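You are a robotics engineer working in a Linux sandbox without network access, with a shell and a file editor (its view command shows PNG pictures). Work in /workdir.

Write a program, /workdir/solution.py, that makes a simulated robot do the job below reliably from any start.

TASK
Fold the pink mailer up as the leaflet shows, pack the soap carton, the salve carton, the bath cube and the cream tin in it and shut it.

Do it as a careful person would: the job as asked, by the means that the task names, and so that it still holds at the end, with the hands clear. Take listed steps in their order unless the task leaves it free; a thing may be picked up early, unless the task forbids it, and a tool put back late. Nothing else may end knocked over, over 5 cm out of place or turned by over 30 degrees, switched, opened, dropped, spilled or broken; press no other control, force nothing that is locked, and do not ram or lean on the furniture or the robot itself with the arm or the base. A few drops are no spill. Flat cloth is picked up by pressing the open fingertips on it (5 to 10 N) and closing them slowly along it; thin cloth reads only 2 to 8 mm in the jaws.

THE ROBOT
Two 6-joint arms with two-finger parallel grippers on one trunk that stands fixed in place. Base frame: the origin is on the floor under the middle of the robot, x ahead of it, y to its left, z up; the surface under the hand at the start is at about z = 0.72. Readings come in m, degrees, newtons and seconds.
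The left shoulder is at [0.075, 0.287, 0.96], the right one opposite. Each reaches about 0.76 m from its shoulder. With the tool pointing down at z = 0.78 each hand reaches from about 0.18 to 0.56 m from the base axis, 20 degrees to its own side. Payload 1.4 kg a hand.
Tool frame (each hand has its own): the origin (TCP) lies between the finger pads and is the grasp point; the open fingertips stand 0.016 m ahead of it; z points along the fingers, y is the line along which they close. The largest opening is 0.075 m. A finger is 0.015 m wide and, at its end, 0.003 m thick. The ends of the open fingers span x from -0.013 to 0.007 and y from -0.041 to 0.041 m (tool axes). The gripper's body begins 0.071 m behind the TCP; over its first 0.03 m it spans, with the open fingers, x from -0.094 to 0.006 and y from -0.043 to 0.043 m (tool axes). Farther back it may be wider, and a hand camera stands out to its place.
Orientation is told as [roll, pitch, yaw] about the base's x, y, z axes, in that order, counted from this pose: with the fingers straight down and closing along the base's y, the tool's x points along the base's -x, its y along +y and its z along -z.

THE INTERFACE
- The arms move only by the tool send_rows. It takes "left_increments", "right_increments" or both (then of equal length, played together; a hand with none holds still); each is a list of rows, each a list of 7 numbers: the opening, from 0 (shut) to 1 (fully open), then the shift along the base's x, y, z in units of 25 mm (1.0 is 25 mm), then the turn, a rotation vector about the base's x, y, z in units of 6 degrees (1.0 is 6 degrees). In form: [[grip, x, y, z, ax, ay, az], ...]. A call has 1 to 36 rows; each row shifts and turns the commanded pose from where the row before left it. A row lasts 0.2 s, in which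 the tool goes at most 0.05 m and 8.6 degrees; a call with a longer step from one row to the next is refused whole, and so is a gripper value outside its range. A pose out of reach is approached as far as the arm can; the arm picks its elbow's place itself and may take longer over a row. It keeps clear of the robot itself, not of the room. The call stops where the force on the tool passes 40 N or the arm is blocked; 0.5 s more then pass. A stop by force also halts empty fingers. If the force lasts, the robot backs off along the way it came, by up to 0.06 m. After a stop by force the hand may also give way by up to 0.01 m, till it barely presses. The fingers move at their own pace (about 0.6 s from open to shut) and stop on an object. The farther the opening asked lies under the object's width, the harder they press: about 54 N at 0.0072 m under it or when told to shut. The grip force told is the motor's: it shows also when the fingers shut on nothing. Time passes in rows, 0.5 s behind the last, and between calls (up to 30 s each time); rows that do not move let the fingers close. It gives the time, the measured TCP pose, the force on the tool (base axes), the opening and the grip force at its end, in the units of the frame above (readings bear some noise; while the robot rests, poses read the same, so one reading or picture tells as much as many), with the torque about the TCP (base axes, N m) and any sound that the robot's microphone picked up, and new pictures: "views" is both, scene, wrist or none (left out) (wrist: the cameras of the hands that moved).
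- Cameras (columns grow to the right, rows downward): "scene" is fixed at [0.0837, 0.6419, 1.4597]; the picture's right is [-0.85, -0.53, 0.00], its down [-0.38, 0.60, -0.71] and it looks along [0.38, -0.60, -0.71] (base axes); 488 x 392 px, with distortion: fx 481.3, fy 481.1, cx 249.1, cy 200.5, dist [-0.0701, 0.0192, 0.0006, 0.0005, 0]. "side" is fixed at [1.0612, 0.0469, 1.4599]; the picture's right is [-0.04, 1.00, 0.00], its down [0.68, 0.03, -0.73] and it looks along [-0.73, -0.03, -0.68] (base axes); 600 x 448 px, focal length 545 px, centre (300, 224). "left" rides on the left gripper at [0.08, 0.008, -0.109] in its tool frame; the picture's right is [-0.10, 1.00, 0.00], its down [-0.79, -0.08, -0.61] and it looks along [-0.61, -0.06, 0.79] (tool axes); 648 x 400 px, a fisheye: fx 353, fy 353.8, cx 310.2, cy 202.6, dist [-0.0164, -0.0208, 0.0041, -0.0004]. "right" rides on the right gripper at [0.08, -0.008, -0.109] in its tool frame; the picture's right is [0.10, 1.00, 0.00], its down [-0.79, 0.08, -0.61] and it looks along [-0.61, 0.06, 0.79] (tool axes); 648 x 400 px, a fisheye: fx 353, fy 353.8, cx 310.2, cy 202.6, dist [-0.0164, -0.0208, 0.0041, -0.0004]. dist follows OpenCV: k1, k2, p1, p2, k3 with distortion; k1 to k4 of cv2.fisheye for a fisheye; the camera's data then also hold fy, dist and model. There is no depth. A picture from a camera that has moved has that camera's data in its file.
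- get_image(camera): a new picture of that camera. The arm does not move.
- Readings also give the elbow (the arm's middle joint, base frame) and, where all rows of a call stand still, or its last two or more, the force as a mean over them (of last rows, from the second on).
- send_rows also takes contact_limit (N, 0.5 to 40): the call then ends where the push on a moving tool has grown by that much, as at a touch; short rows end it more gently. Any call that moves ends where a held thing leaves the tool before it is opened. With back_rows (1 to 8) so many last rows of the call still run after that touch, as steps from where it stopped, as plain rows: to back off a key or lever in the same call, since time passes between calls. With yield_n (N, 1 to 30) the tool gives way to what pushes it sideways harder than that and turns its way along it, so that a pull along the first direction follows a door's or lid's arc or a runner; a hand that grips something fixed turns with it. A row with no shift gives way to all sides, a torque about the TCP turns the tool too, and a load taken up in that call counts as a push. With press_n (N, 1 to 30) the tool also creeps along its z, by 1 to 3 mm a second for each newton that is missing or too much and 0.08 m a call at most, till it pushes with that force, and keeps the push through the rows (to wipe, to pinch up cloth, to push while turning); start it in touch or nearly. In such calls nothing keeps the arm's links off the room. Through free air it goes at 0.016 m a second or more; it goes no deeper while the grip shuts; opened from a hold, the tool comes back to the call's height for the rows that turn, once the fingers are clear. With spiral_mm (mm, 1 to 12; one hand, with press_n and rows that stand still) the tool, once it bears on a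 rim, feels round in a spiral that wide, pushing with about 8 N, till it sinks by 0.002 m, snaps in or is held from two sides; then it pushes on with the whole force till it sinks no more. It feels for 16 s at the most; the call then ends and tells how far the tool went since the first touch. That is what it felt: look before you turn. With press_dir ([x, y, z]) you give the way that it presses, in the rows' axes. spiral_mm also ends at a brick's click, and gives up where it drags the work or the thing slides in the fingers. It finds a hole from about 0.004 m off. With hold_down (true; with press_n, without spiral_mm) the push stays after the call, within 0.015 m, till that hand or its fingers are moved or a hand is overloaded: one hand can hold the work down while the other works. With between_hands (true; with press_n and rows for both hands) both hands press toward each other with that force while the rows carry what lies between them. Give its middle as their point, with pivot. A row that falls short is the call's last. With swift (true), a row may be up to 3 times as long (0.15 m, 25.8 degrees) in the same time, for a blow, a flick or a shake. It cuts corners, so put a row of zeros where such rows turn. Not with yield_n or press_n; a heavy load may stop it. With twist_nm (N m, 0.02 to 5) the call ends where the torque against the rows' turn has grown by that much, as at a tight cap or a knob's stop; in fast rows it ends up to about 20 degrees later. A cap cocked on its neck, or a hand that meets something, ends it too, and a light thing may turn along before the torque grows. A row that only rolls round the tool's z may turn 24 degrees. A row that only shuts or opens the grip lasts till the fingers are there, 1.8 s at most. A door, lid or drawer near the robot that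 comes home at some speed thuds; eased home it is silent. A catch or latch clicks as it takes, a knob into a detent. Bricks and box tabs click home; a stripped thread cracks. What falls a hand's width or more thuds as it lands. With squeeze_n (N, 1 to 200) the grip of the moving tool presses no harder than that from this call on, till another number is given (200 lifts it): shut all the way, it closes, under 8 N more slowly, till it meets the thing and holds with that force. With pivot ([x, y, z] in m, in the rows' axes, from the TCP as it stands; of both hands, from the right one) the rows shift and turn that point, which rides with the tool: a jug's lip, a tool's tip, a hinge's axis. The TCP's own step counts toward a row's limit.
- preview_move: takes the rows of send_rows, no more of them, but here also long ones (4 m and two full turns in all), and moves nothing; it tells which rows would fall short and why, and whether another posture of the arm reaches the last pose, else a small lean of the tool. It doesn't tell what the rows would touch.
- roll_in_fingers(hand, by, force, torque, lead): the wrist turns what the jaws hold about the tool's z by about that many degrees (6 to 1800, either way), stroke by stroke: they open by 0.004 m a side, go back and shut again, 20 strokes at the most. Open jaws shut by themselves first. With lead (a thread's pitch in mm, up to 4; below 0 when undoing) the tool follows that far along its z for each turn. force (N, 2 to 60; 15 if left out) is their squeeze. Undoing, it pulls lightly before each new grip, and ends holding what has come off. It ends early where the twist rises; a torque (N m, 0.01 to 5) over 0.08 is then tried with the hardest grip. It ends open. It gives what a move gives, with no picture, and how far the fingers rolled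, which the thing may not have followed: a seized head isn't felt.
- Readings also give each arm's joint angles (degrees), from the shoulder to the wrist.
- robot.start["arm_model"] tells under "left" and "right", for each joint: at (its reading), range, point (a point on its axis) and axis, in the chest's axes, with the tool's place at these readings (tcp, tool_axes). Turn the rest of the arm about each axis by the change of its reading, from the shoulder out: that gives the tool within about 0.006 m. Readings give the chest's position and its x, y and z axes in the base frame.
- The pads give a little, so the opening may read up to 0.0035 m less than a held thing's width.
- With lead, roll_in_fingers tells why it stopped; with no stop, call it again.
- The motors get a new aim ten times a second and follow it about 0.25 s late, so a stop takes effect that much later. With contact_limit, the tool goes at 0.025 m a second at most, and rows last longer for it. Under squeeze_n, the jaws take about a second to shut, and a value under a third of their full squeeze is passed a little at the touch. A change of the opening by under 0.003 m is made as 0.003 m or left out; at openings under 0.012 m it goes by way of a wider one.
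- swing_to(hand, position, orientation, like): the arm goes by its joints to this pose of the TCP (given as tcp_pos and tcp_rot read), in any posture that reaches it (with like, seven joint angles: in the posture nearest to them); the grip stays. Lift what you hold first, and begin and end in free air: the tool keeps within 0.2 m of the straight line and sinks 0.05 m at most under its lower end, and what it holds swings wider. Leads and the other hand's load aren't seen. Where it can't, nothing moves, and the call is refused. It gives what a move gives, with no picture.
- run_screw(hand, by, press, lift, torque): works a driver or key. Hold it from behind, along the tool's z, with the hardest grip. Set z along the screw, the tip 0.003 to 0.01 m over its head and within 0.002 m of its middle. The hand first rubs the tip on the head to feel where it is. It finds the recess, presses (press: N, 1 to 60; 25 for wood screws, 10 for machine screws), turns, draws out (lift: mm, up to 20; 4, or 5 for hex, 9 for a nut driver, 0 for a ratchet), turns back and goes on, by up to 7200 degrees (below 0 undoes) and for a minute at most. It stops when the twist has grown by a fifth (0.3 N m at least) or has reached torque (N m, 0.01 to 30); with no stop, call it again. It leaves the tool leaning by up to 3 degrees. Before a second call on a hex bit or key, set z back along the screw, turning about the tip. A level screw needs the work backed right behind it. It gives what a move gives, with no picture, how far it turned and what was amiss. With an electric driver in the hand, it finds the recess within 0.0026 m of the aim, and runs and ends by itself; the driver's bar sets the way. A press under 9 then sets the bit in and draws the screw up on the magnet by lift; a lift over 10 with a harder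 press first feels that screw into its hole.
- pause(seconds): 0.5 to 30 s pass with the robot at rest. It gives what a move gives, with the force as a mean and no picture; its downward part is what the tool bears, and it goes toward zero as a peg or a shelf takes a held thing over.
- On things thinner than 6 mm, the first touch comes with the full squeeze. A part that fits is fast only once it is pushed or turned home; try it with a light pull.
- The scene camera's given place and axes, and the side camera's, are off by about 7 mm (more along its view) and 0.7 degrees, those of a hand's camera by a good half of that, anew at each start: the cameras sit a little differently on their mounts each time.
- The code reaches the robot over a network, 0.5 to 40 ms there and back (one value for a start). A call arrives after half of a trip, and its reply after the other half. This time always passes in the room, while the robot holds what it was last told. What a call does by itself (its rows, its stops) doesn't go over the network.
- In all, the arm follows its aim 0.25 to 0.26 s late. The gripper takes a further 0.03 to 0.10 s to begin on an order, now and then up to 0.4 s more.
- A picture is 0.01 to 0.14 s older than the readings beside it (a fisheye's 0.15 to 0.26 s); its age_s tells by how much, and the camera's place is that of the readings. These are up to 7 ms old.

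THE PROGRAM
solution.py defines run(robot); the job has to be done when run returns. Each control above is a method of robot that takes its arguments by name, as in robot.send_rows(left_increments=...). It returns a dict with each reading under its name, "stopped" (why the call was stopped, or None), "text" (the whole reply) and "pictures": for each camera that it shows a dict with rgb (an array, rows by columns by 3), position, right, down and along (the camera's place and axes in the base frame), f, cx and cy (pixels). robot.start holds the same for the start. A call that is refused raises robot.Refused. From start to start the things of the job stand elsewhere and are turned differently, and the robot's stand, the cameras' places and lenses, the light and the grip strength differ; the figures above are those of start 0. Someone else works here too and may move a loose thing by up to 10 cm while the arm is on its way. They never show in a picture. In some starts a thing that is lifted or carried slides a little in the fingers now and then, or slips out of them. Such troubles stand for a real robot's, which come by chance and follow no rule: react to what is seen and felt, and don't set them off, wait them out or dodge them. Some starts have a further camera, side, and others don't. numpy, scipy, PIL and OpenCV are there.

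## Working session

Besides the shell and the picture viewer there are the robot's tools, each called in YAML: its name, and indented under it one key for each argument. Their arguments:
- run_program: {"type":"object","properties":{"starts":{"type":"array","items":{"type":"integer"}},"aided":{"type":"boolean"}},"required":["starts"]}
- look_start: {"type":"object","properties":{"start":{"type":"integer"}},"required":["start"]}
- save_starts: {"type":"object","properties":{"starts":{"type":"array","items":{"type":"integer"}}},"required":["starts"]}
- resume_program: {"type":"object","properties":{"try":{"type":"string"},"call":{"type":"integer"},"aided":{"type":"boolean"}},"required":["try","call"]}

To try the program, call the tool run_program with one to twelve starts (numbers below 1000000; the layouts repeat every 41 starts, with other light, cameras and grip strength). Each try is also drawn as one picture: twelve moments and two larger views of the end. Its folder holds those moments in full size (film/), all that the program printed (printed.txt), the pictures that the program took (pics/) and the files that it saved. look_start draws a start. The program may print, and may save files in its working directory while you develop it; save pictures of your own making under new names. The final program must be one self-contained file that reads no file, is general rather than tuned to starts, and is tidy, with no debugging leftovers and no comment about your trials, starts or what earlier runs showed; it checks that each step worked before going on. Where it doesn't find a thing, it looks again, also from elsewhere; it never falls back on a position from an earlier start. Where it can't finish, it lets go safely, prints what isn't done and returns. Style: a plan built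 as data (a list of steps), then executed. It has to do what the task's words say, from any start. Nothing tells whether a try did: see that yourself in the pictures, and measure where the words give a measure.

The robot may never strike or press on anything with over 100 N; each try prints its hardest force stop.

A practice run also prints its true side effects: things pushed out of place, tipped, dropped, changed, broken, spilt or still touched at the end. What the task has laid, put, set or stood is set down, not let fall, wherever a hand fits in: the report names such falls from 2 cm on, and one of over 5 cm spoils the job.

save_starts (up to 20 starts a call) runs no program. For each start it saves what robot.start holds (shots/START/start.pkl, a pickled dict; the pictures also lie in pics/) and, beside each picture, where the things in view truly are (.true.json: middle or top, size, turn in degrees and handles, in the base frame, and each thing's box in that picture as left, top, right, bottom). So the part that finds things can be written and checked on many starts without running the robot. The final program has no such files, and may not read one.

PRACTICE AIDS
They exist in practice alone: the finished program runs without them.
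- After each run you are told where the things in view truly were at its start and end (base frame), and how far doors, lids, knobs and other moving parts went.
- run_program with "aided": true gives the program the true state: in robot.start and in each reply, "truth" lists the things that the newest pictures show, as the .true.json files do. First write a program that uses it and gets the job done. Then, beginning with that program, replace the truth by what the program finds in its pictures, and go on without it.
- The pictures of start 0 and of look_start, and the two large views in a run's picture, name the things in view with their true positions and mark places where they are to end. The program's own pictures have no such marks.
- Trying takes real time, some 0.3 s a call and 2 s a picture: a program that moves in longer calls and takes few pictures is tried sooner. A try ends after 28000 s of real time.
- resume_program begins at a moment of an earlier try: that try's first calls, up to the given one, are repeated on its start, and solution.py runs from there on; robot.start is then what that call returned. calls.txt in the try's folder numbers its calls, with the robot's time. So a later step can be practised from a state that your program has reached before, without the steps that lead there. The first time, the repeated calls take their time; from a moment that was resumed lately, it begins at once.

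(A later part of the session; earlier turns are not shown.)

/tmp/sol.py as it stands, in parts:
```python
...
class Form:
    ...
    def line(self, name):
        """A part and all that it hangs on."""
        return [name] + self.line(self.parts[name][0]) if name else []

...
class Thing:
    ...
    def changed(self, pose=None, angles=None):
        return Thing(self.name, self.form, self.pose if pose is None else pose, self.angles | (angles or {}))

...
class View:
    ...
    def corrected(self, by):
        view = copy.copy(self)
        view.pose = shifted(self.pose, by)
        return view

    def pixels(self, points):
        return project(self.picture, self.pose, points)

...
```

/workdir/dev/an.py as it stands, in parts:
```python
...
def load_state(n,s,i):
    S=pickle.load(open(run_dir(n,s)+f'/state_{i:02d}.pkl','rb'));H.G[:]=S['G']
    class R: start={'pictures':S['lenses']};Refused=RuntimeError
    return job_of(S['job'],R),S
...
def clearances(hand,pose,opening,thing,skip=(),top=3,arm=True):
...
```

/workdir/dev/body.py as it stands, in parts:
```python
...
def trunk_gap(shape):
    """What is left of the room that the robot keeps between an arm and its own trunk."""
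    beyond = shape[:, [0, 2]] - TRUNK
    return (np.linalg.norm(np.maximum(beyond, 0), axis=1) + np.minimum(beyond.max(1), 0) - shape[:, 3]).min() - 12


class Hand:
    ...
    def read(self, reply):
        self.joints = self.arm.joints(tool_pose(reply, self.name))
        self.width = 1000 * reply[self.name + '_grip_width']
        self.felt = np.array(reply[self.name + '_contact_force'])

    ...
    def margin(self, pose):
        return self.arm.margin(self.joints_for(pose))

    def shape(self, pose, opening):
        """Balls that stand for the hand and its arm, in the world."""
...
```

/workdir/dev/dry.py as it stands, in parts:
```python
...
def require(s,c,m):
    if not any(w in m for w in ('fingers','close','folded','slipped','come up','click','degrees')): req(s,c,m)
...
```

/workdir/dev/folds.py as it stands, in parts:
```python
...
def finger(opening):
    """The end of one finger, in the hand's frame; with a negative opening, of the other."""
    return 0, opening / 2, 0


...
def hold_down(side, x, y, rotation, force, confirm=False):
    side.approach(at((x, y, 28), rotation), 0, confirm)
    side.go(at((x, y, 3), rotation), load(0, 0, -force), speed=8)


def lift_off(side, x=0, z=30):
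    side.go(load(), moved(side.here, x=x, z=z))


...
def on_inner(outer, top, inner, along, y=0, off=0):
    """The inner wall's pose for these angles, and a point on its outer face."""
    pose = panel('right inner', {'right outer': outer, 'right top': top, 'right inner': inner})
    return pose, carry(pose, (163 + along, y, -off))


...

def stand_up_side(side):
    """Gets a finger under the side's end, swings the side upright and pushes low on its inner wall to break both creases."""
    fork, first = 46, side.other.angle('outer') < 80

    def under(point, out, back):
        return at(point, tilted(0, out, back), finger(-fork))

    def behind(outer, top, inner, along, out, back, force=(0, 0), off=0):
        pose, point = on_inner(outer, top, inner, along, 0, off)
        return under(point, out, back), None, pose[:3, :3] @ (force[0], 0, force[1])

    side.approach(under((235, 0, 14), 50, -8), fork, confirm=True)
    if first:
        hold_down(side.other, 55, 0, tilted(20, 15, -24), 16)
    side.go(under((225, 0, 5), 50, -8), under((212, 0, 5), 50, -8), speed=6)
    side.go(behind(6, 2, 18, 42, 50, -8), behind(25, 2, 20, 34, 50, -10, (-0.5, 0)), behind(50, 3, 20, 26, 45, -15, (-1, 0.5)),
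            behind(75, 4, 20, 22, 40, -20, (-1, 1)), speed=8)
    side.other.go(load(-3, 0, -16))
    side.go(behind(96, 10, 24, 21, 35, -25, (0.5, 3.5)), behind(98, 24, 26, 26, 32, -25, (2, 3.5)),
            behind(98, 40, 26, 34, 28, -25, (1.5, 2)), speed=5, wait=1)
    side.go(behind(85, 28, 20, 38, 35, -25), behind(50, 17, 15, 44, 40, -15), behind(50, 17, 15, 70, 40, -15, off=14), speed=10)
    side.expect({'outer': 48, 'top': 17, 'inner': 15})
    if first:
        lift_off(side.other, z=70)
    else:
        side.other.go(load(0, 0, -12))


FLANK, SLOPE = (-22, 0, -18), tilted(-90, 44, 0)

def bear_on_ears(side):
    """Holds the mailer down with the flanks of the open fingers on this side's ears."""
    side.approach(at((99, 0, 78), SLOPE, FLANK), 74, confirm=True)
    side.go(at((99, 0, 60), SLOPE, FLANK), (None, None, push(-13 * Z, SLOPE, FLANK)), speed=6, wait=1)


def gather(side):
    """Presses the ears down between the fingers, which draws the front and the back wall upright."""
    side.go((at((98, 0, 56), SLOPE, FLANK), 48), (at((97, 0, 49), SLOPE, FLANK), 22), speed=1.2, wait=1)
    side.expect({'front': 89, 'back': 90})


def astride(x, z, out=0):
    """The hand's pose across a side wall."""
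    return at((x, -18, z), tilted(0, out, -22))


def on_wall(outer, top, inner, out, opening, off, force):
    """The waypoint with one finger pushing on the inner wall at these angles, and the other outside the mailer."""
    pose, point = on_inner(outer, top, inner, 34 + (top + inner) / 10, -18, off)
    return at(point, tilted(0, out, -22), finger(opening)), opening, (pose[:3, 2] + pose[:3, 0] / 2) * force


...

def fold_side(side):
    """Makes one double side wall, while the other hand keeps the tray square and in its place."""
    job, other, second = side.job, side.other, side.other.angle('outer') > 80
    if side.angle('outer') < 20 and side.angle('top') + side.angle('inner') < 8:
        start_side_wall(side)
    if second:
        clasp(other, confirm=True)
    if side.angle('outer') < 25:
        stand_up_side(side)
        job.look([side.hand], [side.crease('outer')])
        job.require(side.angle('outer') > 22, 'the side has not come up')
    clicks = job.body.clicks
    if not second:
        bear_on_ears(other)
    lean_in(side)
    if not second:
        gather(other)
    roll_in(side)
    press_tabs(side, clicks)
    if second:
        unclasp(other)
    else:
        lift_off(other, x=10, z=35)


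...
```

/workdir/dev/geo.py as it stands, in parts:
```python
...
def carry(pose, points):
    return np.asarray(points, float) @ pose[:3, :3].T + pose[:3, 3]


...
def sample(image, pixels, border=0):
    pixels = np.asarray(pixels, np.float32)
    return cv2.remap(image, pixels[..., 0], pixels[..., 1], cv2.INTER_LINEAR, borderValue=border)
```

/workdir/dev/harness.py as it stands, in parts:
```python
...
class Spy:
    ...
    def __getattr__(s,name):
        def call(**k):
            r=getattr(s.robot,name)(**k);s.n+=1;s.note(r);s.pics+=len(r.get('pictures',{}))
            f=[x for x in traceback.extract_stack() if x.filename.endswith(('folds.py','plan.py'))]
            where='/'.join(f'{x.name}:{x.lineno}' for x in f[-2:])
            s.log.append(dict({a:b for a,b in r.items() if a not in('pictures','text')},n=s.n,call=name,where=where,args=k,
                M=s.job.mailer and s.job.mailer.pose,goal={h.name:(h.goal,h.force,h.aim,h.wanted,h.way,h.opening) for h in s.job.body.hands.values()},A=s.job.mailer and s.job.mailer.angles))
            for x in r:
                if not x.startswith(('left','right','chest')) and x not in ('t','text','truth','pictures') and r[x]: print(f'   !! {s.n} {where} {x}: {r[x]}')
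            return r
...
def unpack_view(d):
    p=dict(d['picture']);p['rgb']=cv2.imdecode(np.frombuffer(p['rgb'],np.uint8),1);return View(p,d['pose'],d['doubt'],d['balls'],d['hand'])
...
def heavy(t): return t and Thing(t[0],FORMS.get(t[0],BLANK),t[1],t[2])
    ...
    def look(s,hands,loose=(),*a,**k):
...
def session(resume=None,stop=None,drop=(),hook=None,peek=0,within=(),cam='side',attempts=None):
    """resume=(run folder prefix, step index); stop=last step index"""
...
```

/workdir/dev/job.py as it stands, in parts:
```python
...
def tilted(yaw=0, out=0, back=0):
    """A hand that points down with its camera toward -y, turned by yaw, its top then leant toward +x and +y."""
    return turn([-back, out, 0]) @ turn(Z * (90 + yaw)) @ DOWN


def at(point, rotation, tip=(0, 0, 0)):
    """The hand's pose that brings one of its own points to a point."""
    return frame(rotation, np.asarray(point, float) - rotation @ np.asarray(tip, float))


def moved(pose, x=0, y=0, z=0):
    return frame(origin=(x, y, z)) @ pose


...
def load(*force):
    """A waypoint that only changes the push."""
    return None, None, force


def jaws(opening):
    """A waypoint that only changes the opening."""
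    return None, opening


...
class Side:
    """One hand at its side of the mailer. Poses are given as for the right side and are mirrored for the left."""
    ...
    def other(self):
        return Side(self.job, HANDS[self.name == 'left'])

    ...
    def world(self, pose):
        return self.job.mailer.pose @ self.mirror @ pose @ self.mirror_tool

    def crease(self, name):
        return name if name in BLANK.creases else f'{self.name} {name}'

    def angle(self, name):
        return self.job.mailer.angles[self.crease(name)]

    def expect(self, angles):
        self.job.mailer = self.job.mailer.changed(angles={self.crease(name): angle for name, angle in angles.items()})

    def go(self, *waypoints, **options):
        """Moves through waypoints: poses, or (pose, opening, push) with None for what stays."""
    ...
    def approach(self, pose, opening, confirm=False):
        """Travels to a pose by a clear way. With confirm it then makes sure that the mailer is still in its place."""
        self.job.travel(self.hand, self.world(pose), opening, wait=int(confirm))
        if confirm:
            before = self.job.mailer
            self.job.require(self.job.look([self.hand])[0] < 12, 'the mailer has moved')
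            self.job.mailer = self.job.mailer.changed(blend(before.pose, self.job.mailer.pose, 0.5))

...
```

```bash
cd /workdir/runs; grep -l "roll" */printed.txt | head -40; for r in $(grep -l "roll" */printed.txt | sed -n '1,40p'); do echo "== $r"; grep -A1 -E "roll|raise|shut" $r | cut -c1-220 | head -8; done | head -150
```

```text
069_start37/printed.txt
070_start37/printed.txt
071_start37/printed.txt
074_start37/printed.txt
== 069_start37/printed.txt
213 set [158.1  23.3   3.1] [229.3  23.3   0.4] w 71.2 0.1 214 shut [163.6  23.3   2.8] [223.1  23.2   0.5] w 59.5 6.2 215 load [168.2  15.4  -4.5] [227.7  15.1  -5.7] w 59.5 6.2 216 grip [168.2  15.5  -4.6] [227.7  15.1
217 top [160.4  48.9   2. ] [205.6  43.   23.4] w 50.4 0.0     218 at [20.6 10.9] -5 z0.726 t3 {'innerL': 5.4, 'topL': 3.1, 'outerL': -11.2}
--
222 raise l [ 62.3  -4.6 111.7] off [-0.1 -2.3 -3.6] w 35.5
    223 at [14.1  2.3] 0 z0.721 t0 {'wingL': 1.5, 'lid': 1.5}
--
227 roll l [105.1  -4.6  17.9] off [ 7.2 -4.6 -5.4] w 39.5
    228 at [13.1  2.3] 0 z0.721 t0 {'front earL': 75.1, 'outerL': 0.2}
== 070_start37/printed.txt
156 raise r [ 65.6  -1.  117.2] off [3.2 1.3 1.9] w 36.4
    157 at [0. 0.] 0 z0.721 t0 {'innerR': 26.6, 'topR': 8.0, 'back': 68.8, 'outerR': 86.2, 'front earR': 87.6}
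--
166 roll r [92.4  4.  28.9] off [-5.5  4.   5.6] w 39.8
    167 at [ 1.  -0.1] 0 z0.721 t0 {'outerR': 88.7, 'innerR': 50.6, 'topR': 98.1, 'front earR': 89.4, 'back earR': 89.3}
168 shut r [90.9  4.4 23.6] off [-5.1  4.4  6.6] w 19.8
    169 at [ 1.  -0.1] 0 z0.721 t0 {'innerR': 78.8, 'outerR': 90.3, 'topR': 84.9}
--
== 071_start37/printed.txt
166 roll r [ 91.1 -18.5   7.2] off [ 2.1 -0.5  0.2] w 36.1
    167 at [ 1.  -0.1] 0 z0.721 t0 {'front earR': 89.4, 'innerR': 62.3, 'outerR': 89.0, 'topR': 97.9, 'back earR': 89.4}
168 shut r [ 96.7 -17.7   7.6] off [1.7 0.3 0.1] w 8.8
    169 at [ 1.  -0.1] 0 z0.721 t0 {'innerR': 111.6, 'topR': 68.5}
--
183 raise l [ 62.8  -1.6 114.3] off [ 0.3  0.7 -1.1] w 35.5
    184 at [ 0.9 -2.1] 1 z0.721 t0 {'topR': 72.4, 'innerL': 27.1, 'topL': 8.6, 'outerL': 86.9, 'front earL': 88.9}
--
== 074_start37/printed.txt
196 raise l [ 63.4  -3.  113.2] off [ 1.  -0.7 -2.1] w 35.5
    197 at [-0.1 -1. ] 0 z0.721 t0 {'innerL': 26.8, 'topL': 8.4, 'outerL': 87.3}
--
200 roll l [ 90.2 -18.6   6.8] off [ 1.2 -0.6 -1.2] w 36.1
    201 at [-0.1 -1. ] 0 z0.721 t0 {'front earL': 89.4, 'innerL': 62.2, 'outerL': 89.0, 'topL': 98.1, 'back earL': 89.4}
202 shut l [ 94.5 -17.5   7.1] off [-0.5  0.5 -1.9] w 8.8
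204 light l [ 93.9 -17.7   8.3] off [-1.1  0.3 -0.7] w 9.2
```

```bash
cd /workdir/runs; for r in 088_start3 089_start3 090_start3 091_start3 092_start3; do echo "== $r"; grep -E "top|inner" $r/out.txt | cut -c1-200 | tail -22; done
```

```text
== 088_start3
  322 look lr at [423.  -4. -91.] moved [-1.4  2.1 -0.1] ERR [-0.8  1.   0.1] Linner 13(13)
  337 look lr at [423.  -3. -91.] moved [-0.3  0.4 -0.1] ERR [-0.6  0.1 -0. ] Rinner 13(14)
  406 look lr at [432.  67. -98.] moved [-1.1 -2.   1.4] ERR [1.3 1.3 0.1] Router 50(52) | Rinner 72~90 Rtop 33~90
== 089_start3
  341 look r at [424.  -4. -91.] moved [ 0.9 -0.1  0. ] ERR [0.3 0.  0. ] | RFear 85~90 Rinner 14~13 RBear 80~88 front 76~77 back 69~69 LFear 82~86 Linner 13~13 LBear 79~88
    355 gather:172 5/9 l [72.7  1.4 61.5] w 74.2 RFear 89 Rinner 16 Router 42 RBear 80 front 78 back 68 LFear 83 Linner 13 LBear 79
    368 roll_in:191 10/34 r [152.2 -15.8  83.3] w 59.9 Rtop 2 Router 68
    370 roll_in:191 15/34 r [119.5 -18.5  78.7] w 59.9 Rinner 26 Rtop 7 Router 84 RBear 89 Rwing -4
    372 roll_in:191 20/34 r [100.9 -19.4  69.5] w 59.9 Rinner 49 Rtop 16 Router 88
    374 roll_in:191 25/34 r [ 92.8 -19.5  46.4] w 59.9 Rinner 99
    376 roll_in:191 30/34 r [ 94.5 -21.1  18.7] w 47.3 Rinner 136 LBear 79
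    378 roll_in:191 34/34 r [ 90.3 -23.5   4.3] w 35.8 Rinner 139 Rtop 14 Router 90
    380 roll_in:192 5/9 r [ 98.  -23.3   5.2] w 10.6 N 15 BOX [ 2.  1. -1.] Rinner 125 Rtop 52
    382 roll_in:192 9/9 r [ 99.  -23.5   5.3] w 8.7 N 47 Rinner 123 Rtop 57
    384 roll_in:199 2/2 r [ 96.4 -24.3   6.5] w 12.9 Rtop 54
    386 roll_in:200 4/4 r [ 97.8 -24.8   6.3] w 8.7 N 26 Rtop 57
    390 roll_in:202 4/4 r [ 98.6 -26.9   3.2] w 8.7 N 26 Rinner 120 Rtop 60
    396 roll_in:204 8/8 r [ 96.5 -23.6   6.7] w 23.8 Rinner 117 Rtop 53
    398 roll_in:205 5/8 r [ 93.8 -30.2  64.5] w 23.8 Rinner 84 Rtop 50 Rwing -1 LBear 82
    402 roll_in:206 5/10 r [ 90.9 -24.6  58.4] w 0.0 N 35 Rtop 40 Router 78
    404 roll_in:206 10/10 r [ 91.5 -26.4  56.5] w 0.0 N 35 Rinner 92 Rtop 34
    408 roll_in:207 6/6 r [ 93.7 -29.2  85.1] w 0.0 N 35 RFear 86 Rinner 76 Router 52
  416 look lr at [425.  -4. -91.] moved [ 0.7 -0.3 -0.2] ERR [-0.1  1.3  0.9] Router 50(52) | Rinner 75~90 Rtop 33~90 front 82~83 back 78~80
== 090_start3
  341 look r at [424.  -4. -91.] moved [ 1.  -0.3  0. ] ERR [ 0.4 -0.1  0. ] | RFear 85~90 Rinner 14~13 RBear 80~88 front 76~77 back 69~69 LFear 82~86 Linner 13~13 LBear 79~88
    358 roll_in:199 36/36 r [104.7 -29.1   3.4] w 35.6 BOX [-54.  -0.  -7.] RFear 89 Rinner 22 Rtop 5 Router 76 RBear 89 front 91 back 93 LFear 123 Linner 13 LBear 143
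  371 look lr at [432.  89. -98.] moved [ 7.1 92.6 -6.9] ERR [1.  1.2 0.1] Router 40(41) Rinner -11(16) | front 81~83 back 76~77
== 091_start3
  341 look l at [425.  -4. -91.] moved [ 2.5 -0.7  0.1] ERR [ 1.9 -0.5  0.1] | RFear 85~90 Rinner 14~13 RBear 80~88 front 76~76 back 69~70 LFear 82~86 Linner 13~13 LBear 79~88
    354 roll_over:194 28/28 r [ 80.7 -22.7  59.8] w 59.9 RFear 106 Rinner 55 Rtop 30 Router 94 RBear 102 front 76 back 69 LFear 82 Linner 13 LBear 79
  360 look l at [426.  -4. -91.] moved [ 1.3  1.2 -0. ] ERR [1.9 0.8 1. ] | RFear 105~90 Rinner 56~68 Rtop 30~20 Router 94~88 RBear 101~88
    363 gather:169 11/11 l [74.6 -1.3 48.3] w 22.1 RFear 90 Rinner 58 Router 90 RBear 90
    365 roll_down:200 12/12 r [ 92.4 -24.3   5.8] w 35.6 Rinner 125 front 92 LFear 85
    367 roll_down:203 9/9 r [ 97.9 -24.1   6.1] w 8.7 N 35 Rinner 122
    377 press_tabs:214 7/7 r [ 96.3 -25.6   8.2] w 13.7 BOX [ 1. -2. -1.] Rinner 119
    381 press_tabs:216 5/5 r [ 96.6 -24.7  21. ] w 9.0 N 12 tilt 2 Rinner 121
    401 press_tabs:214 7/7 r [ 95.7 -24.5   7.2] w 13.7 Rinner 119
  418 look lr at [280.  -4. -35.] moved [-145.4    0.6  -34. ] ERR [-77.8 191.6 -44. ] tilt 2 Router 36(90) Rinner 55(121) | RFear 90~90 Rtop 58~30 RBear 90~88 front 82~89 back 82~93
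== 092_start3
  341 look r at [424.  -4. -91.] moved [ 1.  -0.3  0. ] ERR [ 0.4 -0.2  0. ] | RFear 85~90 Rinner 14~13 RBear 80~88 front 76~77 back 69~69 LFear 82~86 Linner 13~13 LBear 79~88
    357 lean_in:201 14/14 r [134.7 -18.7  94.1] w 59.9 RFear 86 Rinner 19 Rtop 4 Router 76 RBear 83 front 81 back 66 LFear 82 Linner 13 LBear 79
    365 roll_in:211 6/27 r [106.8 -19.3  85.7] w 59.9 Rinner 31 Rtop 10 Router 84 RBear 89
    369 roll_in:211 12/27 r [ 86.4 -20.1  68.6] w 59.9 Rinner 60 Rtop 14 Router 88
    373 roll_in:211 18/27 r [ 80.2 -20.8  43.7] w 53.8 Rinner 102 front 88
    377 roll_in:211 24/27 r [ 91.5 -22.3  11.9] w 44.2 Rinner 140 Rtop 12 Router 90
    385 roll_in:213 6/9 r [ 98.9 -23.    5.2] w 8.7 N 49 BOX [ 2. -0. -1.] Rinner 124 Rtop 55
    393  4/4 r [ 95.6 -23.3   7.7] w 13.7 Rinner 120 LBear 81
    402  8/8 r [ 98.7 -29.1   3.1] w 9.2 N 10 Rtop 60
    410  2/2 r [ 96.4 -24.9  16.8] w 14.0 tilt 2 Rtop 55
    415  8/8 r [ 98.5 -30.5   3.7] w 12.6 N 11 BOX [ 1. -2. -2.] Rtop 60
    419  8/8 r [ 96.1 -25.6   5.6] w 14.3 Rtop 55
    428  10/10 r [ 99.3 -32.9   3.8] w 11.2 N 21 Rtop 60 back 92
{'right front ear': 90.0, 'right inner': 119.6, 'right top': 59.9, 'right outer': 90.5, 'right back ear': 90.0, 'front': 88.0, 'back': 91.5, 'right wing': -3.4, 'left front ear': 87.6, 'lid': -0.1, 't
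```

```bash
cd /workdir/dev; python3 - <<'EOF'
s=open('folds.py').read()
a=s.index('def stand_up_side');b=s.index("FLANK, SLOPE =")
s=s[:a]+'''def stand_up_side(side):
    """Gets a finger under the side's end and swings the side upright; it springs back about half way."""
    fork, first = 36, side.other.angle('outer') < 80

    def under(point, out, back):
        return at(point, tilted(0, out, back), finger(-fork))

    def behind(outer, bend, out, back, along=44, off=0):
        return under(on_inner(outer, bend, bend, along, 0, off)[1], out, back)

    side.approach(under((235, 0, 14), 50, -8), fork, confirm=True)
    if first:
        hold_down(side.other, 55, 0, tilted(20, 15, -24), 14)
    side.go(under((225, 0, 5), 50, -8), under((212, 0, 5), 50, -8), speed=6)
    side.go(behind(6, 10, 50, -8), behind(25, 11, 50, -10), behind(50, 10, 45, -15), behind(75, 10, 40, -20),
            behind(90, 14, 35, -25), speed=8)
    side.go(behind(70, 10, 35, -25), behind(40, 9, 45, -15), behind(40, 9, 45, -15, 75, 10), speed=10)
    side.expect({'outer': 42, 'top': 1, 'inner': 16})
    if first:
        lift_off(side.other, z=70)


'''+s[b:]
a=s.index('def on_wall');b=s.index("def fold_side")
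s=s[:a]+'''def on_wall(outer, top, inner, along, out, opening, off, force):
    """The waypoint with one finger pushing on the inner wall at these angles, and the other outside the mailer."""
    pose, point = on_inner(outer, top, inner, along, -18, off)
    return at(point, tilted(0, out, -22), finger(opening)), opening, (pose[:3, 2] + pose[:3, 0] / 2) * force


def lean_in(side):
    """Brings the side nearly upright, so that it has passed the lid's wing."""
    rest, top, inner = map(side.angle, ('outer', 'top', 'inner'))
    out = max(20, 42 - (top + inner - 17) / 4)
    side.approach(*on_wall(rest, top, inner, 23, out, 60, 16, 0)[:2])
    side.go(on_wall(rest + 2, top, inner, 23, out, 60, 3, 0), on_wall(74, top + 3, inner + 3, 22, out - 7, 60, 2, 0.8), speed=6)


def roll_in(side):
    """Rolls the side over its ears, down into the tray, and squeezes its two walls together.

    The finger pushes close to the creases, so that the top one takes its share of the bend.
    """
    way = ((90, 14, 26, 21, 30, 60, 1, 3), (91, 35, 28, 20, 24, 58, 0, 3.7), (90, 62, 28, 20, 14, 56, 0, 3.7),
           (90, 88, 30, 24, 8, 52, 0, 3.3), (90, 98, 42, 33, 4, 48, 0, 2.6))
    bent = side.angle('top') + side.angle('inner')
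    side.expect({'outer': 50, 'top': 45, 'inner': 50})
    side.go(*(on_wall(*point) for point in way if point[1] + point[2] > bent), (astride(90, 18), 46, (1.5, 0, -2.5)),
            (astride(84, 10), 42, (1.5, 0, -2.5)), speed=6, wait=1)
    side.go((astride(90, 12, 11), 19, (0, 0, -1)), (astride(95, 11, 3), 0, ()), wait=3, speed=1.5, squeeze_n=200)
    for _ in range(3):
        if side.hand.width > 11.5:
            side.go(*(astride(95, 10, out) for out in (8, -4, 8, 0)), wait=1, speed=3)
    side.job.require(6 < side.hand.width < 11.5, 'the side wall does not close')


def press_tabs(side, clicks):
    """Strokes the inner wall down till both its tabs have clicked into their slots, and presses the wall home."""
    for squeeze, force in ((8, 14), (12, 18), (8, 14)):
        if side.job.body.clicks < clicks + 2:
            side.go(load(), (astride(95, 10), 13), wait=2, squeeze_n=200)
            side.go(astride(95, 20), speed=7)
            side.go(jaws(0), wait=4, squeeze_n=squeeze)
            side.go((astride(94, 17), None, (0, 0, -force / 2)), (astride(93, 14), None, (0, 0, -force)), speed=1.5, wait=2)
    side.job.require(side.job.body.clicks > clicks, 'the tabs do not click')
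    side.expect({'outer': 90, 'top': 90, 'inner': 90})
    side.go((astride(95, 12), None, ()), (astride(95, 13), 24), wait=1, squeeze_n=200)
    side.go(moved(astride(96, 75), y=-12), (astride(95, 75), 0), speed=12)
    side.go(astride(94, 62), load(0, 0, -18), wait=2, speed=5)
    side.go(load(), moved(astride(96, 85), y=-10))


'''+s[b:]
open('folds.py','w').write(s)
EOF
python3 dry.py 3; cd ..; cat > solution.py <<'EOF'
import sys; sys.path.insert(0,'/workdir/dev')
from harness import *
def hook(job,plan,spy):
    side=Side(job,'right');other=side.other
    show=lambda tag:spy.show(tag,side,('top','inner','outer','front','back'))
    stand_up_side(side);job.look([side.hand], [side.crease('outer')]);bear_on_ears(other);lean_in(side);gather(other);show('gathered')
    spy.peek=6;roll_in(side);spy.peek=0
    show('shut')
    for squeeze,force in ((8,14),(12,18),(8,14)):
        if job.body.clicks>1: break
        side.go(load(),(astride(95, 10), 13), wait=2, squeeze_n=200);show('eased')
        side.go(astride(95, 20), speed=7)
        side.go(jaws(0), wait=4, squeeze_n=squeeze)
        side.go((astride(94, 17), None, (0, 0, -force / 2)), (astride(93, 14), None, (0, 0, -force)), speed=1.5, wait=2);show((squeeze,force))
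run=session(resume=('088_start3',6),hook=hook,attempts=1,within=('roll_in',),cam='scene side')
EOF
```

```text
3 [449. 122. -95.] 300.0 [382.  74. -64.]l [ 382.  105. -115.]l [424. -20. -92.]l 0 D Aso 1 D 2 Asa Acr D 3 4 5 6 7 8 9 10 11 12 | t 782 n 272 p 181 cpu 36
```

resume_program:
  try: "088_start3"
  call: 337
  aided: true

```text
start 3: the program ran to its end; ended at 740 s after 83 calls; force stops 0; side effects: parcel right side is still touched; parcel right inner is still touched; parcel left front ear is still touched; parcel left back ear is still touched; picture: runs/095_start3/film.png
truly, at the start (base frame, m): pink mailer middle [0.449, 0.122, 0.721], turned -95.0 degrees; soap carton middle [0.391, 0.396, 0.73], turned -108.0 degrees; pink mailer inside top [0.453, 0.121, 0.723], turned -95.0 degrees; salve carton middle [0.347, -0.232, 0.73], turned -91.0 degrees; bath cube middle [0.456, 0.406, 0.731], turned -93.0 degrees; cream tin middle [0.476, -0.248, 0.729], turned -112.0 degrees; pink mailer right front ear middle [0.356, 0.011, 0.721], turned to -0.0 degrees (shut 90.0, open 0.0); pink mailer right inner wall middle [0.431, -0.069, 0.721], turned to 0.0 degrees (shut 90.0, open 0.0); pink mailer right wall top middle [0.434, -0.037, 0.721], turned to 0.0 degrees (shut 90.0, open 0.0); pink mailer right outer wall middle [0.437, -0.005, 0.721], turned to -0.0 degrees (shut 90.0, open 0.0); pink mailer right back ear middle [0.519, -0.004, 0.721], turned to 0.0 degrees (shut 90.0, open 0.0); pink mailer front wall middle [0.367, 0.13, 0.721], turned to 0.0 degrees (shut 90.0, open 0.0); pink mailer back wall middle [0.532, 0.114, 0.721], turned to -0.0 degrees (shut 90.0, open 0.0); pink mailer right lid wing middle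 [0.603, -0.002, 0.721], turned to 0.0 degrees (shut 90.0, open 0.0); pink mailer left front ear middle [0.379, 0.248, 0.721], turned to -0.0 degrees (shut 90.0, open 0.0); pink mailer lid middle [0.613, 0.106, 0.721], turned to -0.0 degrees (shut 90.0, open 0.0)
truly, at the end (base frame, m): pink mailer middle [0.42, -0.009, 0.721], turned -93.0 degrees; soap carton middle [0.353, 0.423, 0.73], turned -108.0 degrees; pink mailer inside top [0.424, -0.009, 0.723], turned -93.0 degrees; salve carton middle [0.352, -0.366, 0.73], turned -121.0 degrees; bath cube middle [0.456, 0.406, 0.731], turned -93.0 degrees; cream tin middle [0.512, -0.354, 0.729], turned -110.0 degrees; pink mailer right front ear middle [0.383, -0.102, 0.751], turned to 90.0 degrees (shut 90.0, open 0.0); pink mailer right outer wall middle [0.415, -0.107, 0.751], turned to 90.4 degrees (shut 90.0, open 0.0); pink mailer right inner wall middle [0.416, -0.101, 0.754], turned to 119.1 degrees (shut 90.0, open 0.0); pink mailer right wall top middle [0.415, -0.104, 0.781], turned to 60.4 degrees (shut 90.0, open 0.0); pink mailer left back ear middle [0.454, 0.087, 0.749], turned to 82.5 degrees (shut 90.0, open 0.0); pink mailer left front ear middle [0.392, 0.09, 0.751], turned to 82.1 degrees (shut 90.0, open 0.0); pink mailer right back ear middle [0.445, -0.106, 0.748], turned to 90.0 degrees (shut 90.0, open 0.0); pink mailer left lid wing middle [0.477, 0.096, 0.833], turned to 0.1 degrees (shut 90.0, open 0.0); pink mailer left outer wall middle [0.426, 0.118, 0.722], turned to 0.9 degrees (shut 90.0, open 0.0); pink mailer left wall top middle [0.428, 0.15, 0.722], turned to -0.5 degrees (shut 90.0, open 0.0)
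truly, parts that move: pink mailer right front ear turns from 90 (shut) to 0 (open) degrees: -0 at the start, -0 to 90 on the way, 90 at the end; pink mailer right inner wall turns from 90 (shut) to 0 (open) degrees: 0 at the start, 0 to 124.2 on the way, 119.1 at the end; pink mailer right wall top turns from 90 (shut) to 0 (open) degrees: 0 at the start, -0.4 to 60.4 on the way, 60.4 at the end; pink mailer right outer wall turns from 90 (shut) to 0 (open) degrees: -0 at the start, -0 to 90.5 on the way, 90.4 at the end; pink mailer right back ear turns from 90 (shut) to 0 (open) degrees: 0 at the start, 0 to 90.1 on the way, 90 at the end; pink mailer front wall turns from 90 (shut) to 0 (open) degrees: 0 at the start, 0 to 84.8 on the way, 84.8 at the end; pink mailer back wall turns from 90 (shut) to 0 (open) degrees: -0 at the start, -0 to 91.5 on the way, 91.5 at the end; pink mailer right lid wing turns from 90 (shut) to 0 (open) degrees: 0 at the start, -4.8 to 0 on the way, -2.9 at the end
end [6] call 420 t 740 real 204 cpu 3 pics 53
```

```bash
cd /workdir; cat $(ls -d runs/* | tail -1)/out.txt
```

```text
  341 look r at [424.  -4. -91.] moved [ 1.  -0.3  0. ] ERR [ 0.4 -0.2  0. ] | RFear 85~90 Rinner 14~13 RBear 80~88 front 76~77 back 69~69 LFear 82~86 Linner 13~13 LBear 79~88
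  350 look r at [424.  -5. -91.] moved [ 0.9 -1.1 -0. ] ERR [-0.2 -0.1  0. ] Router 41(41)
  354 look l at [426.  -3. -91.] moved [1.5 1.3 0.1] ERR [1.3 1.2 0.1]
    362 gathered Rtop 2.1 Rinner 16.2 Router 76.7 front 80.9? back 66.9? w 59.9 0 [138.8 -16.7  70.9] box [-0. -2. -1.] 0
    363 roll_in:210 6/21 r [104.7 -19.4  67.1] w 59.9 BOX [-1. -3. -2.] RFear 90 Rinner 39 Rtop 15 Router 90 RBear 90 front 81 back 67 Rwing -5 LFear 82 Linner 13 LBear 81
    366 roll_in:210 12/21 r [ 92.5 -20.9  45.1] w 53.8 Rinner 72 Rtop 50
    369 roll_in:210 18/21 r [ 93.8 -24.3  11.8] w 45.1 Rinner 111 front 84
    372 roll_in:210 21/21 r [ 91.9 -26.1   4.6] w 42.0 Rtop 47
    375 roll_in:212 6/12 r [ 92.2 -25.9   6.3] w 14.8 N 8 Rinner 124 Rtop 50 LBear 83
    378 roll_in:212 12/12 r [ 98.5 -24.5   6. ] w 8.7 N 50 BOX [ 2. -3. -1.] Rinner 122 Rtop 58 LBear 81
    384 shut Rtop 57.9 Rinner 121.6 Router 90.5 front 84.4? back 66.9? w 8.7 50 [ 98.5 -24.5   6. ] box [ 2. -3. -1.] 0
    389 eased Rtop 55.0 Rinner 120.5 Router 90.4 front 84.5 back 66.9? w 12.9 1 [ 96.4 -24.    7.2] box [ 2. -3. -1.] 0
    396 (8, 14) Rtop 60.3 Rinner 119.2 Router 90.4 front 84.5? back 91.5? w 9.2 8 [ 98.7 -27.1   3.7] box [ 2. -3. -2.] 0
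    401 eased Rtop 55.3 Rinner 120.5 Router 90.4 front 84.7 back 91.5? w 12.9 2 [ 97.8 -23.5   5. ] box [ 2. -3. -2.] 0
    408 (12, 18) Rtop 60.2 Rinner 119.3 Router 90.4 front 84.7? back 91.5? w 9.0 17 [ 98.5 -28.2   5.4] box [ 2. -3. -2.] 0
    413 eased Rtop 57.3 Rinner 118.5 Router 90.2 front 84.8 back 91.5? w 13.2 1 [ 97.3 -24.1   6.8] box [ 2. -3. -2.] 0
    420 (8, 14) Rtop 60.4 Rinner 119.1 Router 90.4 front 84.8? back 91.5? w 9.0 10 [ 98.2 -26.3   7.3] box [ 2. -3. -2.] 0
end [6] call 420 t 740 real 204 cpu 3 pics 53
```

```bash
cd /workdir; ls runs/095_start3/pics | grep -E "right|left" | grep png | tr '\n' ' '; cat dev/mont.py; python3 - <<'EOF'
import cv2,glob,numpy as np
fs=sorted(glob.glob('/workdir/runs/095_start3/pics/*_left.png'))[-1:]+sorted(glob.glob('/workdir/runs/095_start3/pics/*_right.png'))[-1:]
im=np.vstack([cv2.resize(cv2.imread(f),None,fx=1.6,fy=1.6) for f in fs]);cv2.imwrite('/tmp/a.png',im)
EOF
```

```text
385_right.png 394_right.png 398_left.png 407_left.png 408_right.png 429_left.png 430_right.png 434_left.png 435_right.png 441_left.png 442_right.png 446_left.png 447_right.png 453_left.png 454_right.png 458_left.png 459_right.png 465_left.png 466_right.png import sys,cv2,numpy as np
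def mont(files,out,cols,scale=1.0,labels=None):
    ims=[]
    for i,f in enumerate(files):
        im=cv2.imread(f) if isinstance(f,str) else f
        im=cv2.resize(im,None,fx=scale,fy=scale,interpolation=cv2.INTER_AREA if scale<1 else cv2.INTER_CUBIC)
        l=labels[i] if labels else (f.replace('/pics','')[-28:] if isinstance(f,str) else '')
        cv2.putText(im,l,(3,12),0,0.4,(0,255,255),1)
        ims.append(im)
    h=max(i.shape[0] for i in ims);w=max(i.shape[1] for i in ims)
    R=(len(ims)+cols-1)//cols
    M=np.zeros((R*h,cols*w,3),np.uint8)
    for k,i in enumerate(ims): M[k//cols*h:k//cols*h+i.shape[0],k%cols*w:k%cols*w+i.shape[1]]=i
    cv2.imwrite(out,M)
if __name__=='__main__':
    mont(sys.argv[4:],sys.argv[1],int(sys.argv[2]),float(sys.argv[3]))
```

View /tmp/a.png

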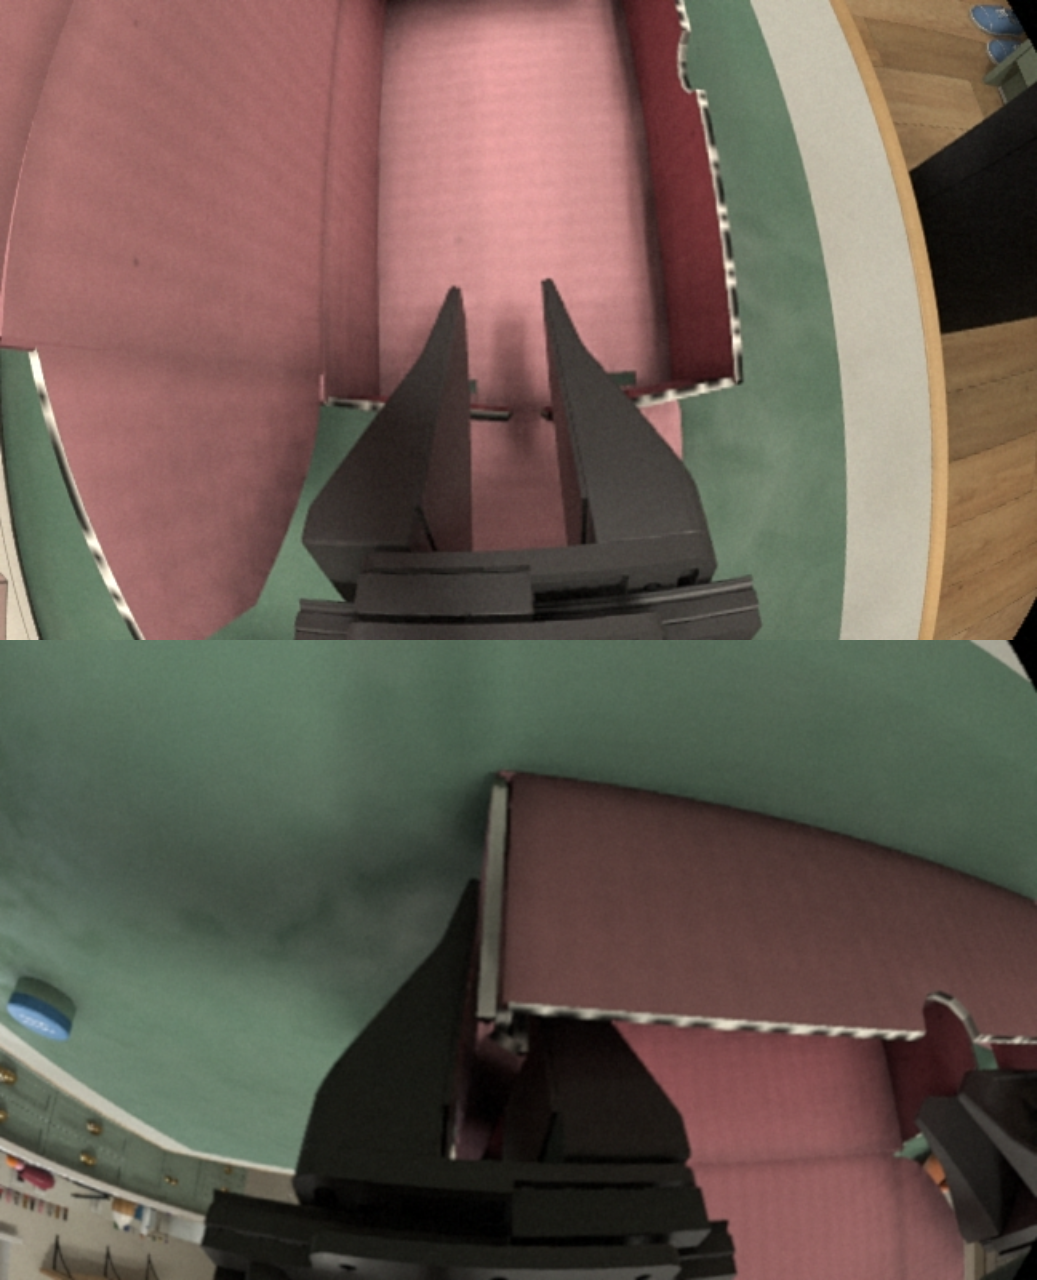

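```bash
cd /workdir/dev; cat > /tmp/t.py <<'EOF'
from an import *
ims=[]
import itertools
for f in sorted(glob.glob('/workdir/runs/088_start3/looks/*.pkl'))[:40]:
    L=pickle.load(open(f,'rb'));m=heavy(L['after'])
    for d in L['views']:
        if not d['hand']: continue
        v=unpack_view(d)
        _,(c,),_=fit(m,[v],np.full(3+len(BLANK.creases),1e-3),(7,5,4,3));v=v.corrected(c)
        for s in (1,-1):
            p=carry(m.pose,[s*91,0,2.7]);dist=np.linalg.norm(v.pose[:3,3]-p);px=v.pixels(p);st=(v.pose[2,3]-p[2])/dist
            if dist<230 and 20<px[0]<620 and 20<px[1]<230:
                xs,ys=np.meshgrid(np.arange(75,110,1/8),np.arange(-56,56,1/8))
                P=carry(m.pose,np.stack([s*xs,ys,0*xs+2.7],-1))
                im=sample(v.picture['rgb'],v.pixels(P))[...,::-1].copy()
                for x in (88,91.6,95,98.3): cv2.line(im,(int((x-75)*8),0),(int((x-75)*8),40),(0,255,255),1);cv2.line(im,(int((x-75)*8),430),(int((x-75)*8),470),(0,255,255),1)
                cv2.putText(im,f'{f[-8:-4]} {s} {dist:.0f} {st:.2f}',(3,60),0,0.5,(255,255,255),1)
                ims.append((dist/st,im))
ims.sort(key=lambda a:a[0]);print(len(ims))
cv2.imwrite('/tmp/a.png',np.hstack([i for _,i in ims[:5]]))
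EOF
python3 - < /tmp/t.py
```

```text
28
```

View /tmp/a.png

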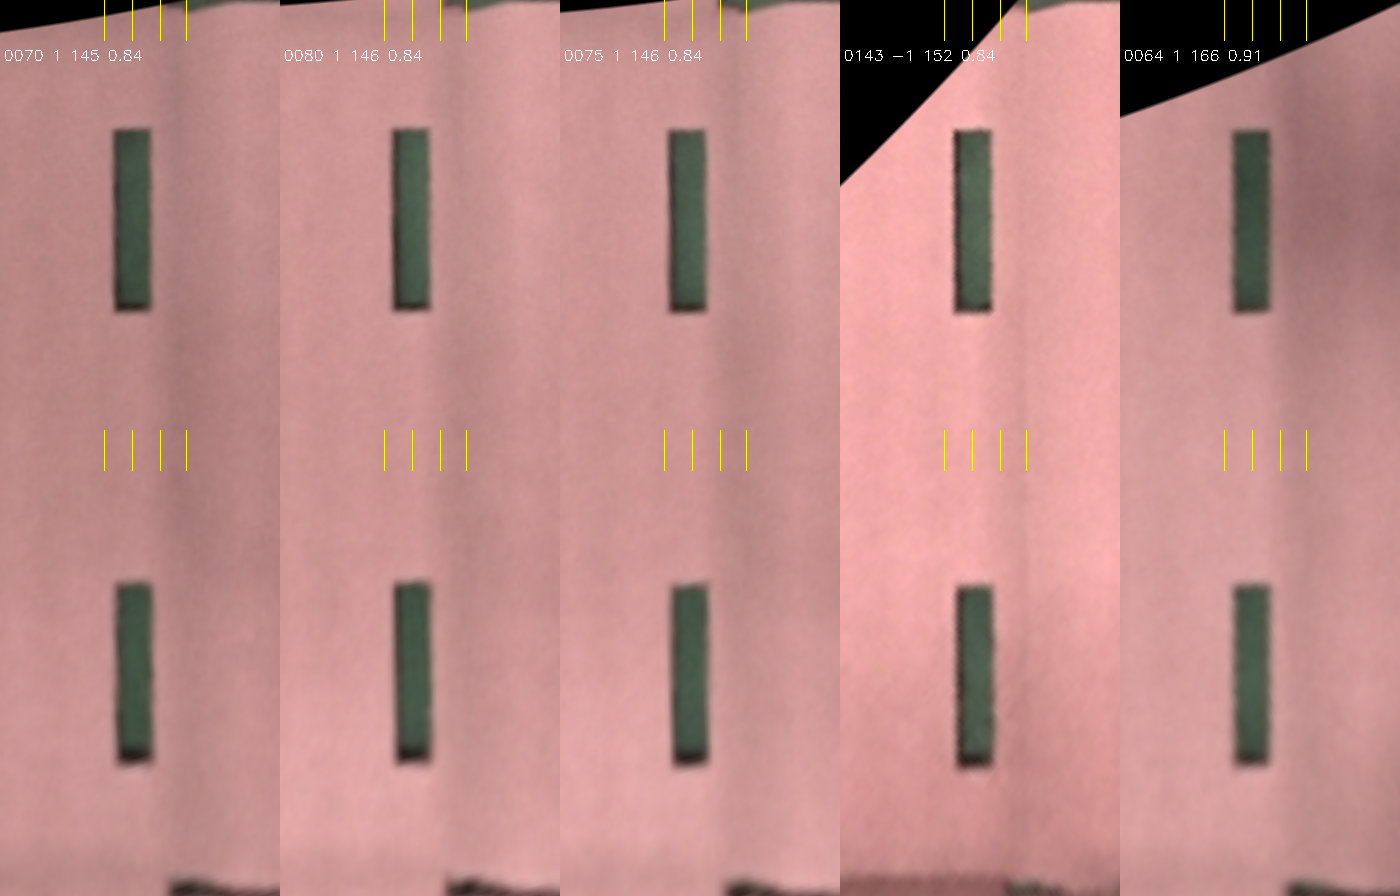

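```bash
cd /workdir/dev; cat > /tmp/t.py <<'EOF'
from an import *
job,S=load_state(88,3,6)
side=Side(job,'right');other=side.other
m=job.mailer.changed(angles={'right outer':90,'right top':60,'right inner':120,'front':88,'back':91})
so=other.hand.shape(other.world(at((97, 0, 49), SLOPE, FLANK)),22)
for y,z,lean in ((-18,11,22),(15,22,40),(15,14,40),(28,16,50),(28,9,50),(32,12,53)):
    p=at((95,y,z),tilted(0,0,-lean));W=side.world(p)
    print(lean,carry(p,[(10,0,-68),(6,0,-86.5)]).round().tolist(),round(side.hand.margin(W)),round(trunk_gap(side.hand.shape(W,10))),round(gap(so,side.hand.shape(W,10))),clearances(side.hand,W,10,m,top=5,skip=('right outer','right inner','right front ear','right back ear')))
EOF
python3 - < /tmp/t.py; cd ..; cat > solution.py <<'EOF'
import sys; sys.path.insert(0,'/workdir/dev')
from harness import *
def hook(job,plan,spy):
    side=Side(job,'right');other=side.other
    show=lambda tag:spy.show(tag,side,('top','inner','outer','front','back'))
    stand_up_side(side);job.look([side.hand], [side.crease('outer')]);bear_on_ears(other);lean_in(side);gather(other)
    roll_in(side)
    show('shut')
    for y,z,lean in ((15,22,40),(28,16,50)):
        if job.body.clicks>1: break
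        p=lambda dz:at((95,y,z+dz),tilted(0,0,-lean))
        side.go(load(),jaws(13), wait=2, squeeze_n=200)
        side.go(p(3), speed=5,wait=1);show('leant')
        side.go(jaws(0), wait=4, squeeze_n=6)
        for f in (12,19,25):
            side.go((p(-f/4), None, (0, 0, -f)), speed=1.5, wait=2);show((lean,f,job.body.clicks,side.hand.felt))
run=session(resume=('088_start3',6),hook=hook,attempts=1,within=('roll_in',),cam='scene side')
EOF
```

```text
22 [[95.0, -53.0, 70.0], [95.0, -56.0, 89.0]] 61 63 102 Rtop:1[-32, 5, -43, 0] tuck:6yoke bottom:6[6, 8, 0, 0] front:6[10, 5, -57, 0] lid:7[-94, 9, -68, 0]
40 [[95.0, -36.0, 68.0], [95.0, -45.0, 84.0]] 51 63 102 Rtop:0[-28, -5, -25, 0] Rwing:7[-94, -9, -68, 0] lid:7[-94, 9, -68, 0] bottom:15[6, 8, 0, 0] table:18[6, 5, 0, 0]
40 [[95.0, -36.0, 60.0], [95.0, -45.0, 76.0]] 51 63 100 Rtop:1[-18, -5, -43, 0] Rwing:7[-94, 9, -68, 0] lid:7[-94, 61, -68, 0] bottom:8[6, 8, 0, 0] table:10[6, 5, 0, 0]
50 [[95.0, -31.0, 52.0], [95.0, -42.0, 67.0]] 45 63 99 Rtop:1[-16, -5, -50, 0] bottom:9[6, -5, 0, 0] front:10[10, 44, -88, 0] table:11[6, 5, 0, 0] lid:14[-94, 61, -68, 0]
50 [[95.0, -31.0, 45.0], [95.0, -42.0, 60.0]] 46 63 99 Rtop:0[-37, -5, -35, 0] bottom:2[6, -5, 0, 0] table:4[6, 5, 0, 0] front:9[10, 61, -88, 0] lid:14[-94, 61, -68, 0]
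53 [[95.0, -28.0, 45.0], [95.0, -41.0, 59.0]] 44 63 99 Rtop:1[-37, 5, -35, 0] bottom:5[6, -5, 0, 0] table:7[6, 5, 0, 0] front:8[6, 26, -102, 0] Rwing:16[-94, -9, -68, 0]
```

resume_program:
  try: "088_start3"
  call: 337
  aided: true

```text
start 3: the program ran to its end; ended at 746 s after 71 calls; force stops 1, the hardest at 47 N; side effects: parcel right side is still touched; parcel right inner is still touched; parcel front is still touched; parcel left dust is still touched; picture: runs/096_start3/film.png
truly, at the start (base frame, m): pink mailer middle [0.449, 0.122, 0.721], turned -95.0 degrees; soap carton middle [0.391, 0.396, 0.73], turned -108.0 degrees; pink mailer inside top [0.453, 0.121, 0.723], turned -95.0 degrees; salve carton middle [0.347, -0.232, 0.73], turned -91.0 degrees; bath cube middle [0.456, 0.406, 0.731], turned -93.0 degrees; cream tin middle [0.476, -0.248, 0.729], turned -112.0 degrees; pink mailer right front ear middle [0.356, 0.011, 0.721], turned to -0.0 degrees (shut 90.0, open 0.0); pink mailer right inner wall middle [0.431, -0.069, 0.721], turned to 0.0 degrees (shut 90.0, open 0.0); pink mailer right wall top middle [0.434, -0.037, 0.721], turned to 0.0 degrees (shut 90.0, open 0.0); pink mailer right outer wall middle [0.437, -0.005, 0.721], turned to -0.0 degrees (shut 90.0, open 0.0); pink mailer right back ear middle [0.519, -0.004, 0.721], turned to 0.0 degrees (shut 90.0, open 0.0); pink mailer front wall middle [0.367, 0.13, 0.721], turned to 0.0 degrees (shut 90.0, open 0.0); pink mailer back wall middle [0.532, 0.114, 0.721], turned to -0.0 degrees (shut 90.0, open 0.0); pink mailer right lid wing middle [0.603, -0.002, 0.721], turned to 0.0 degrees (shut 90.0, open 0.0); pink mailer left front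 ear middle [0.379, 0.248, 0.721], turned to -0.0 degrees (shut 90.0, open 0.0); pink mailer lid middle [0.613, 0.106, 0.721], turned to -0.0 degrees (shut 90.0, open 0.0)
truly, at the end (base frame, m): pink mailer middle [0.39, -0.025, 0.746], turned -92.0 degrees; soap carton middle [0.353, 0.423, 0.73], turned -108.0 degrees; pink mailer inside top [0.394, -0.025, 0.747], turned -92.0 degrees; salve carton middle [0.352, -0.366, 0.73], turned -121.0 degrees; bath cube middle [0.456, 0.406, 0.731], turned -93.0 degrees; cream tin middle [0.512, -0.354, 0.729], turned -110.0 degrees; pink mailer right outer wall middle [0.387, -0.119, 0.788], turned to 89.5 degrees (shut 90.0, open 0.0); pink mailer right inner wall middle [0.388, -0.104, 0.792], turned to 113.6 degrees (shut 90.0, open 0.0); pink mailer right front ear middle [0.353, -0.113, 0.792], turned to 89.4 degrees (shut 90.0, open 0.0); pink mailer right wall top middle [0.39, -0.112, 0.819], turned to 49.0 degrees (shut 90.0, open 0.0); pink mailer right back ear middle [0.422, -0.117, 0.787], turned to 89.4 degrees (shut 90.0, open 0.0); pink mailer left lid wing middle [0.474, 0.093, 0.835], turned to -1.4 degrees (shut 90.0, open 0.0); pink mailer tuck flap middle [0.488, -0.005, 0.924], turned to -0.0 degrees (shut 90.0, open 0.0); pink mailer front wall middle [0.333, -0.018, 0.778], turned to 81.0 degrees (shut 90.0, open 0.0); pink mailer lid middle [0.469, -0.014, 0.849], turned to -1.0 degrees (shut 90.0, open 0.0); pink mailer back wall middle [0.45, -0.024, 0.771], turned to 81.0 degrees (shut 90.0, open 0.0)
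truly, parts that move: pink mailer right front ear turns from 90 (shut) to 0 (open) degrees: -0 at the start, -0 to 90 on the way, 89.4 at the end; pink mailer right inner wall turns from 90 (shut) to 0 (open) degrees: 0 at the start, 0 to 124.4 on the way, 113.6 at the end; pink mailer right wall top turns from 90 (shut) to 0 (open) degrees: 0 at the start, -0.4 to 60 on the way, 49 at the end; pink mailer right outer wall turns from 90 (shut) to 0 (open) degrees: -0 at the start, -0 to 90.5 on the way, 89.5 at the end; pink mailer right back ear turns from 90 (shut) to 0 (open) degrees: 0 at the start, 0 to 90 on the way, 89.4 at the end; pink mailer front wall turns from 90 (shut) to 0 (open) degrees: 0 at the start, 0 to 83.7 on the way, 81 at the end; pink mailer back wall turns from 90 (shut) to 0 (open) degrees: -0 at the start, -0 to 91.5 on the way, 81 at the end; pink mailer right lid wing turns from 90 (shut) to 0 (open) degrees: 0 at the start, -2.9 to 0 on the way, -0.7 at the end
STOPPED a move was stopped: stopped in row 3 (right hand): the force on the tool passed its limit at 47 N (the readings are from after the stop); the commanded pose is now the measured one
end [6] call 408 t 746 real 209 cpu 3 pics 41
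```

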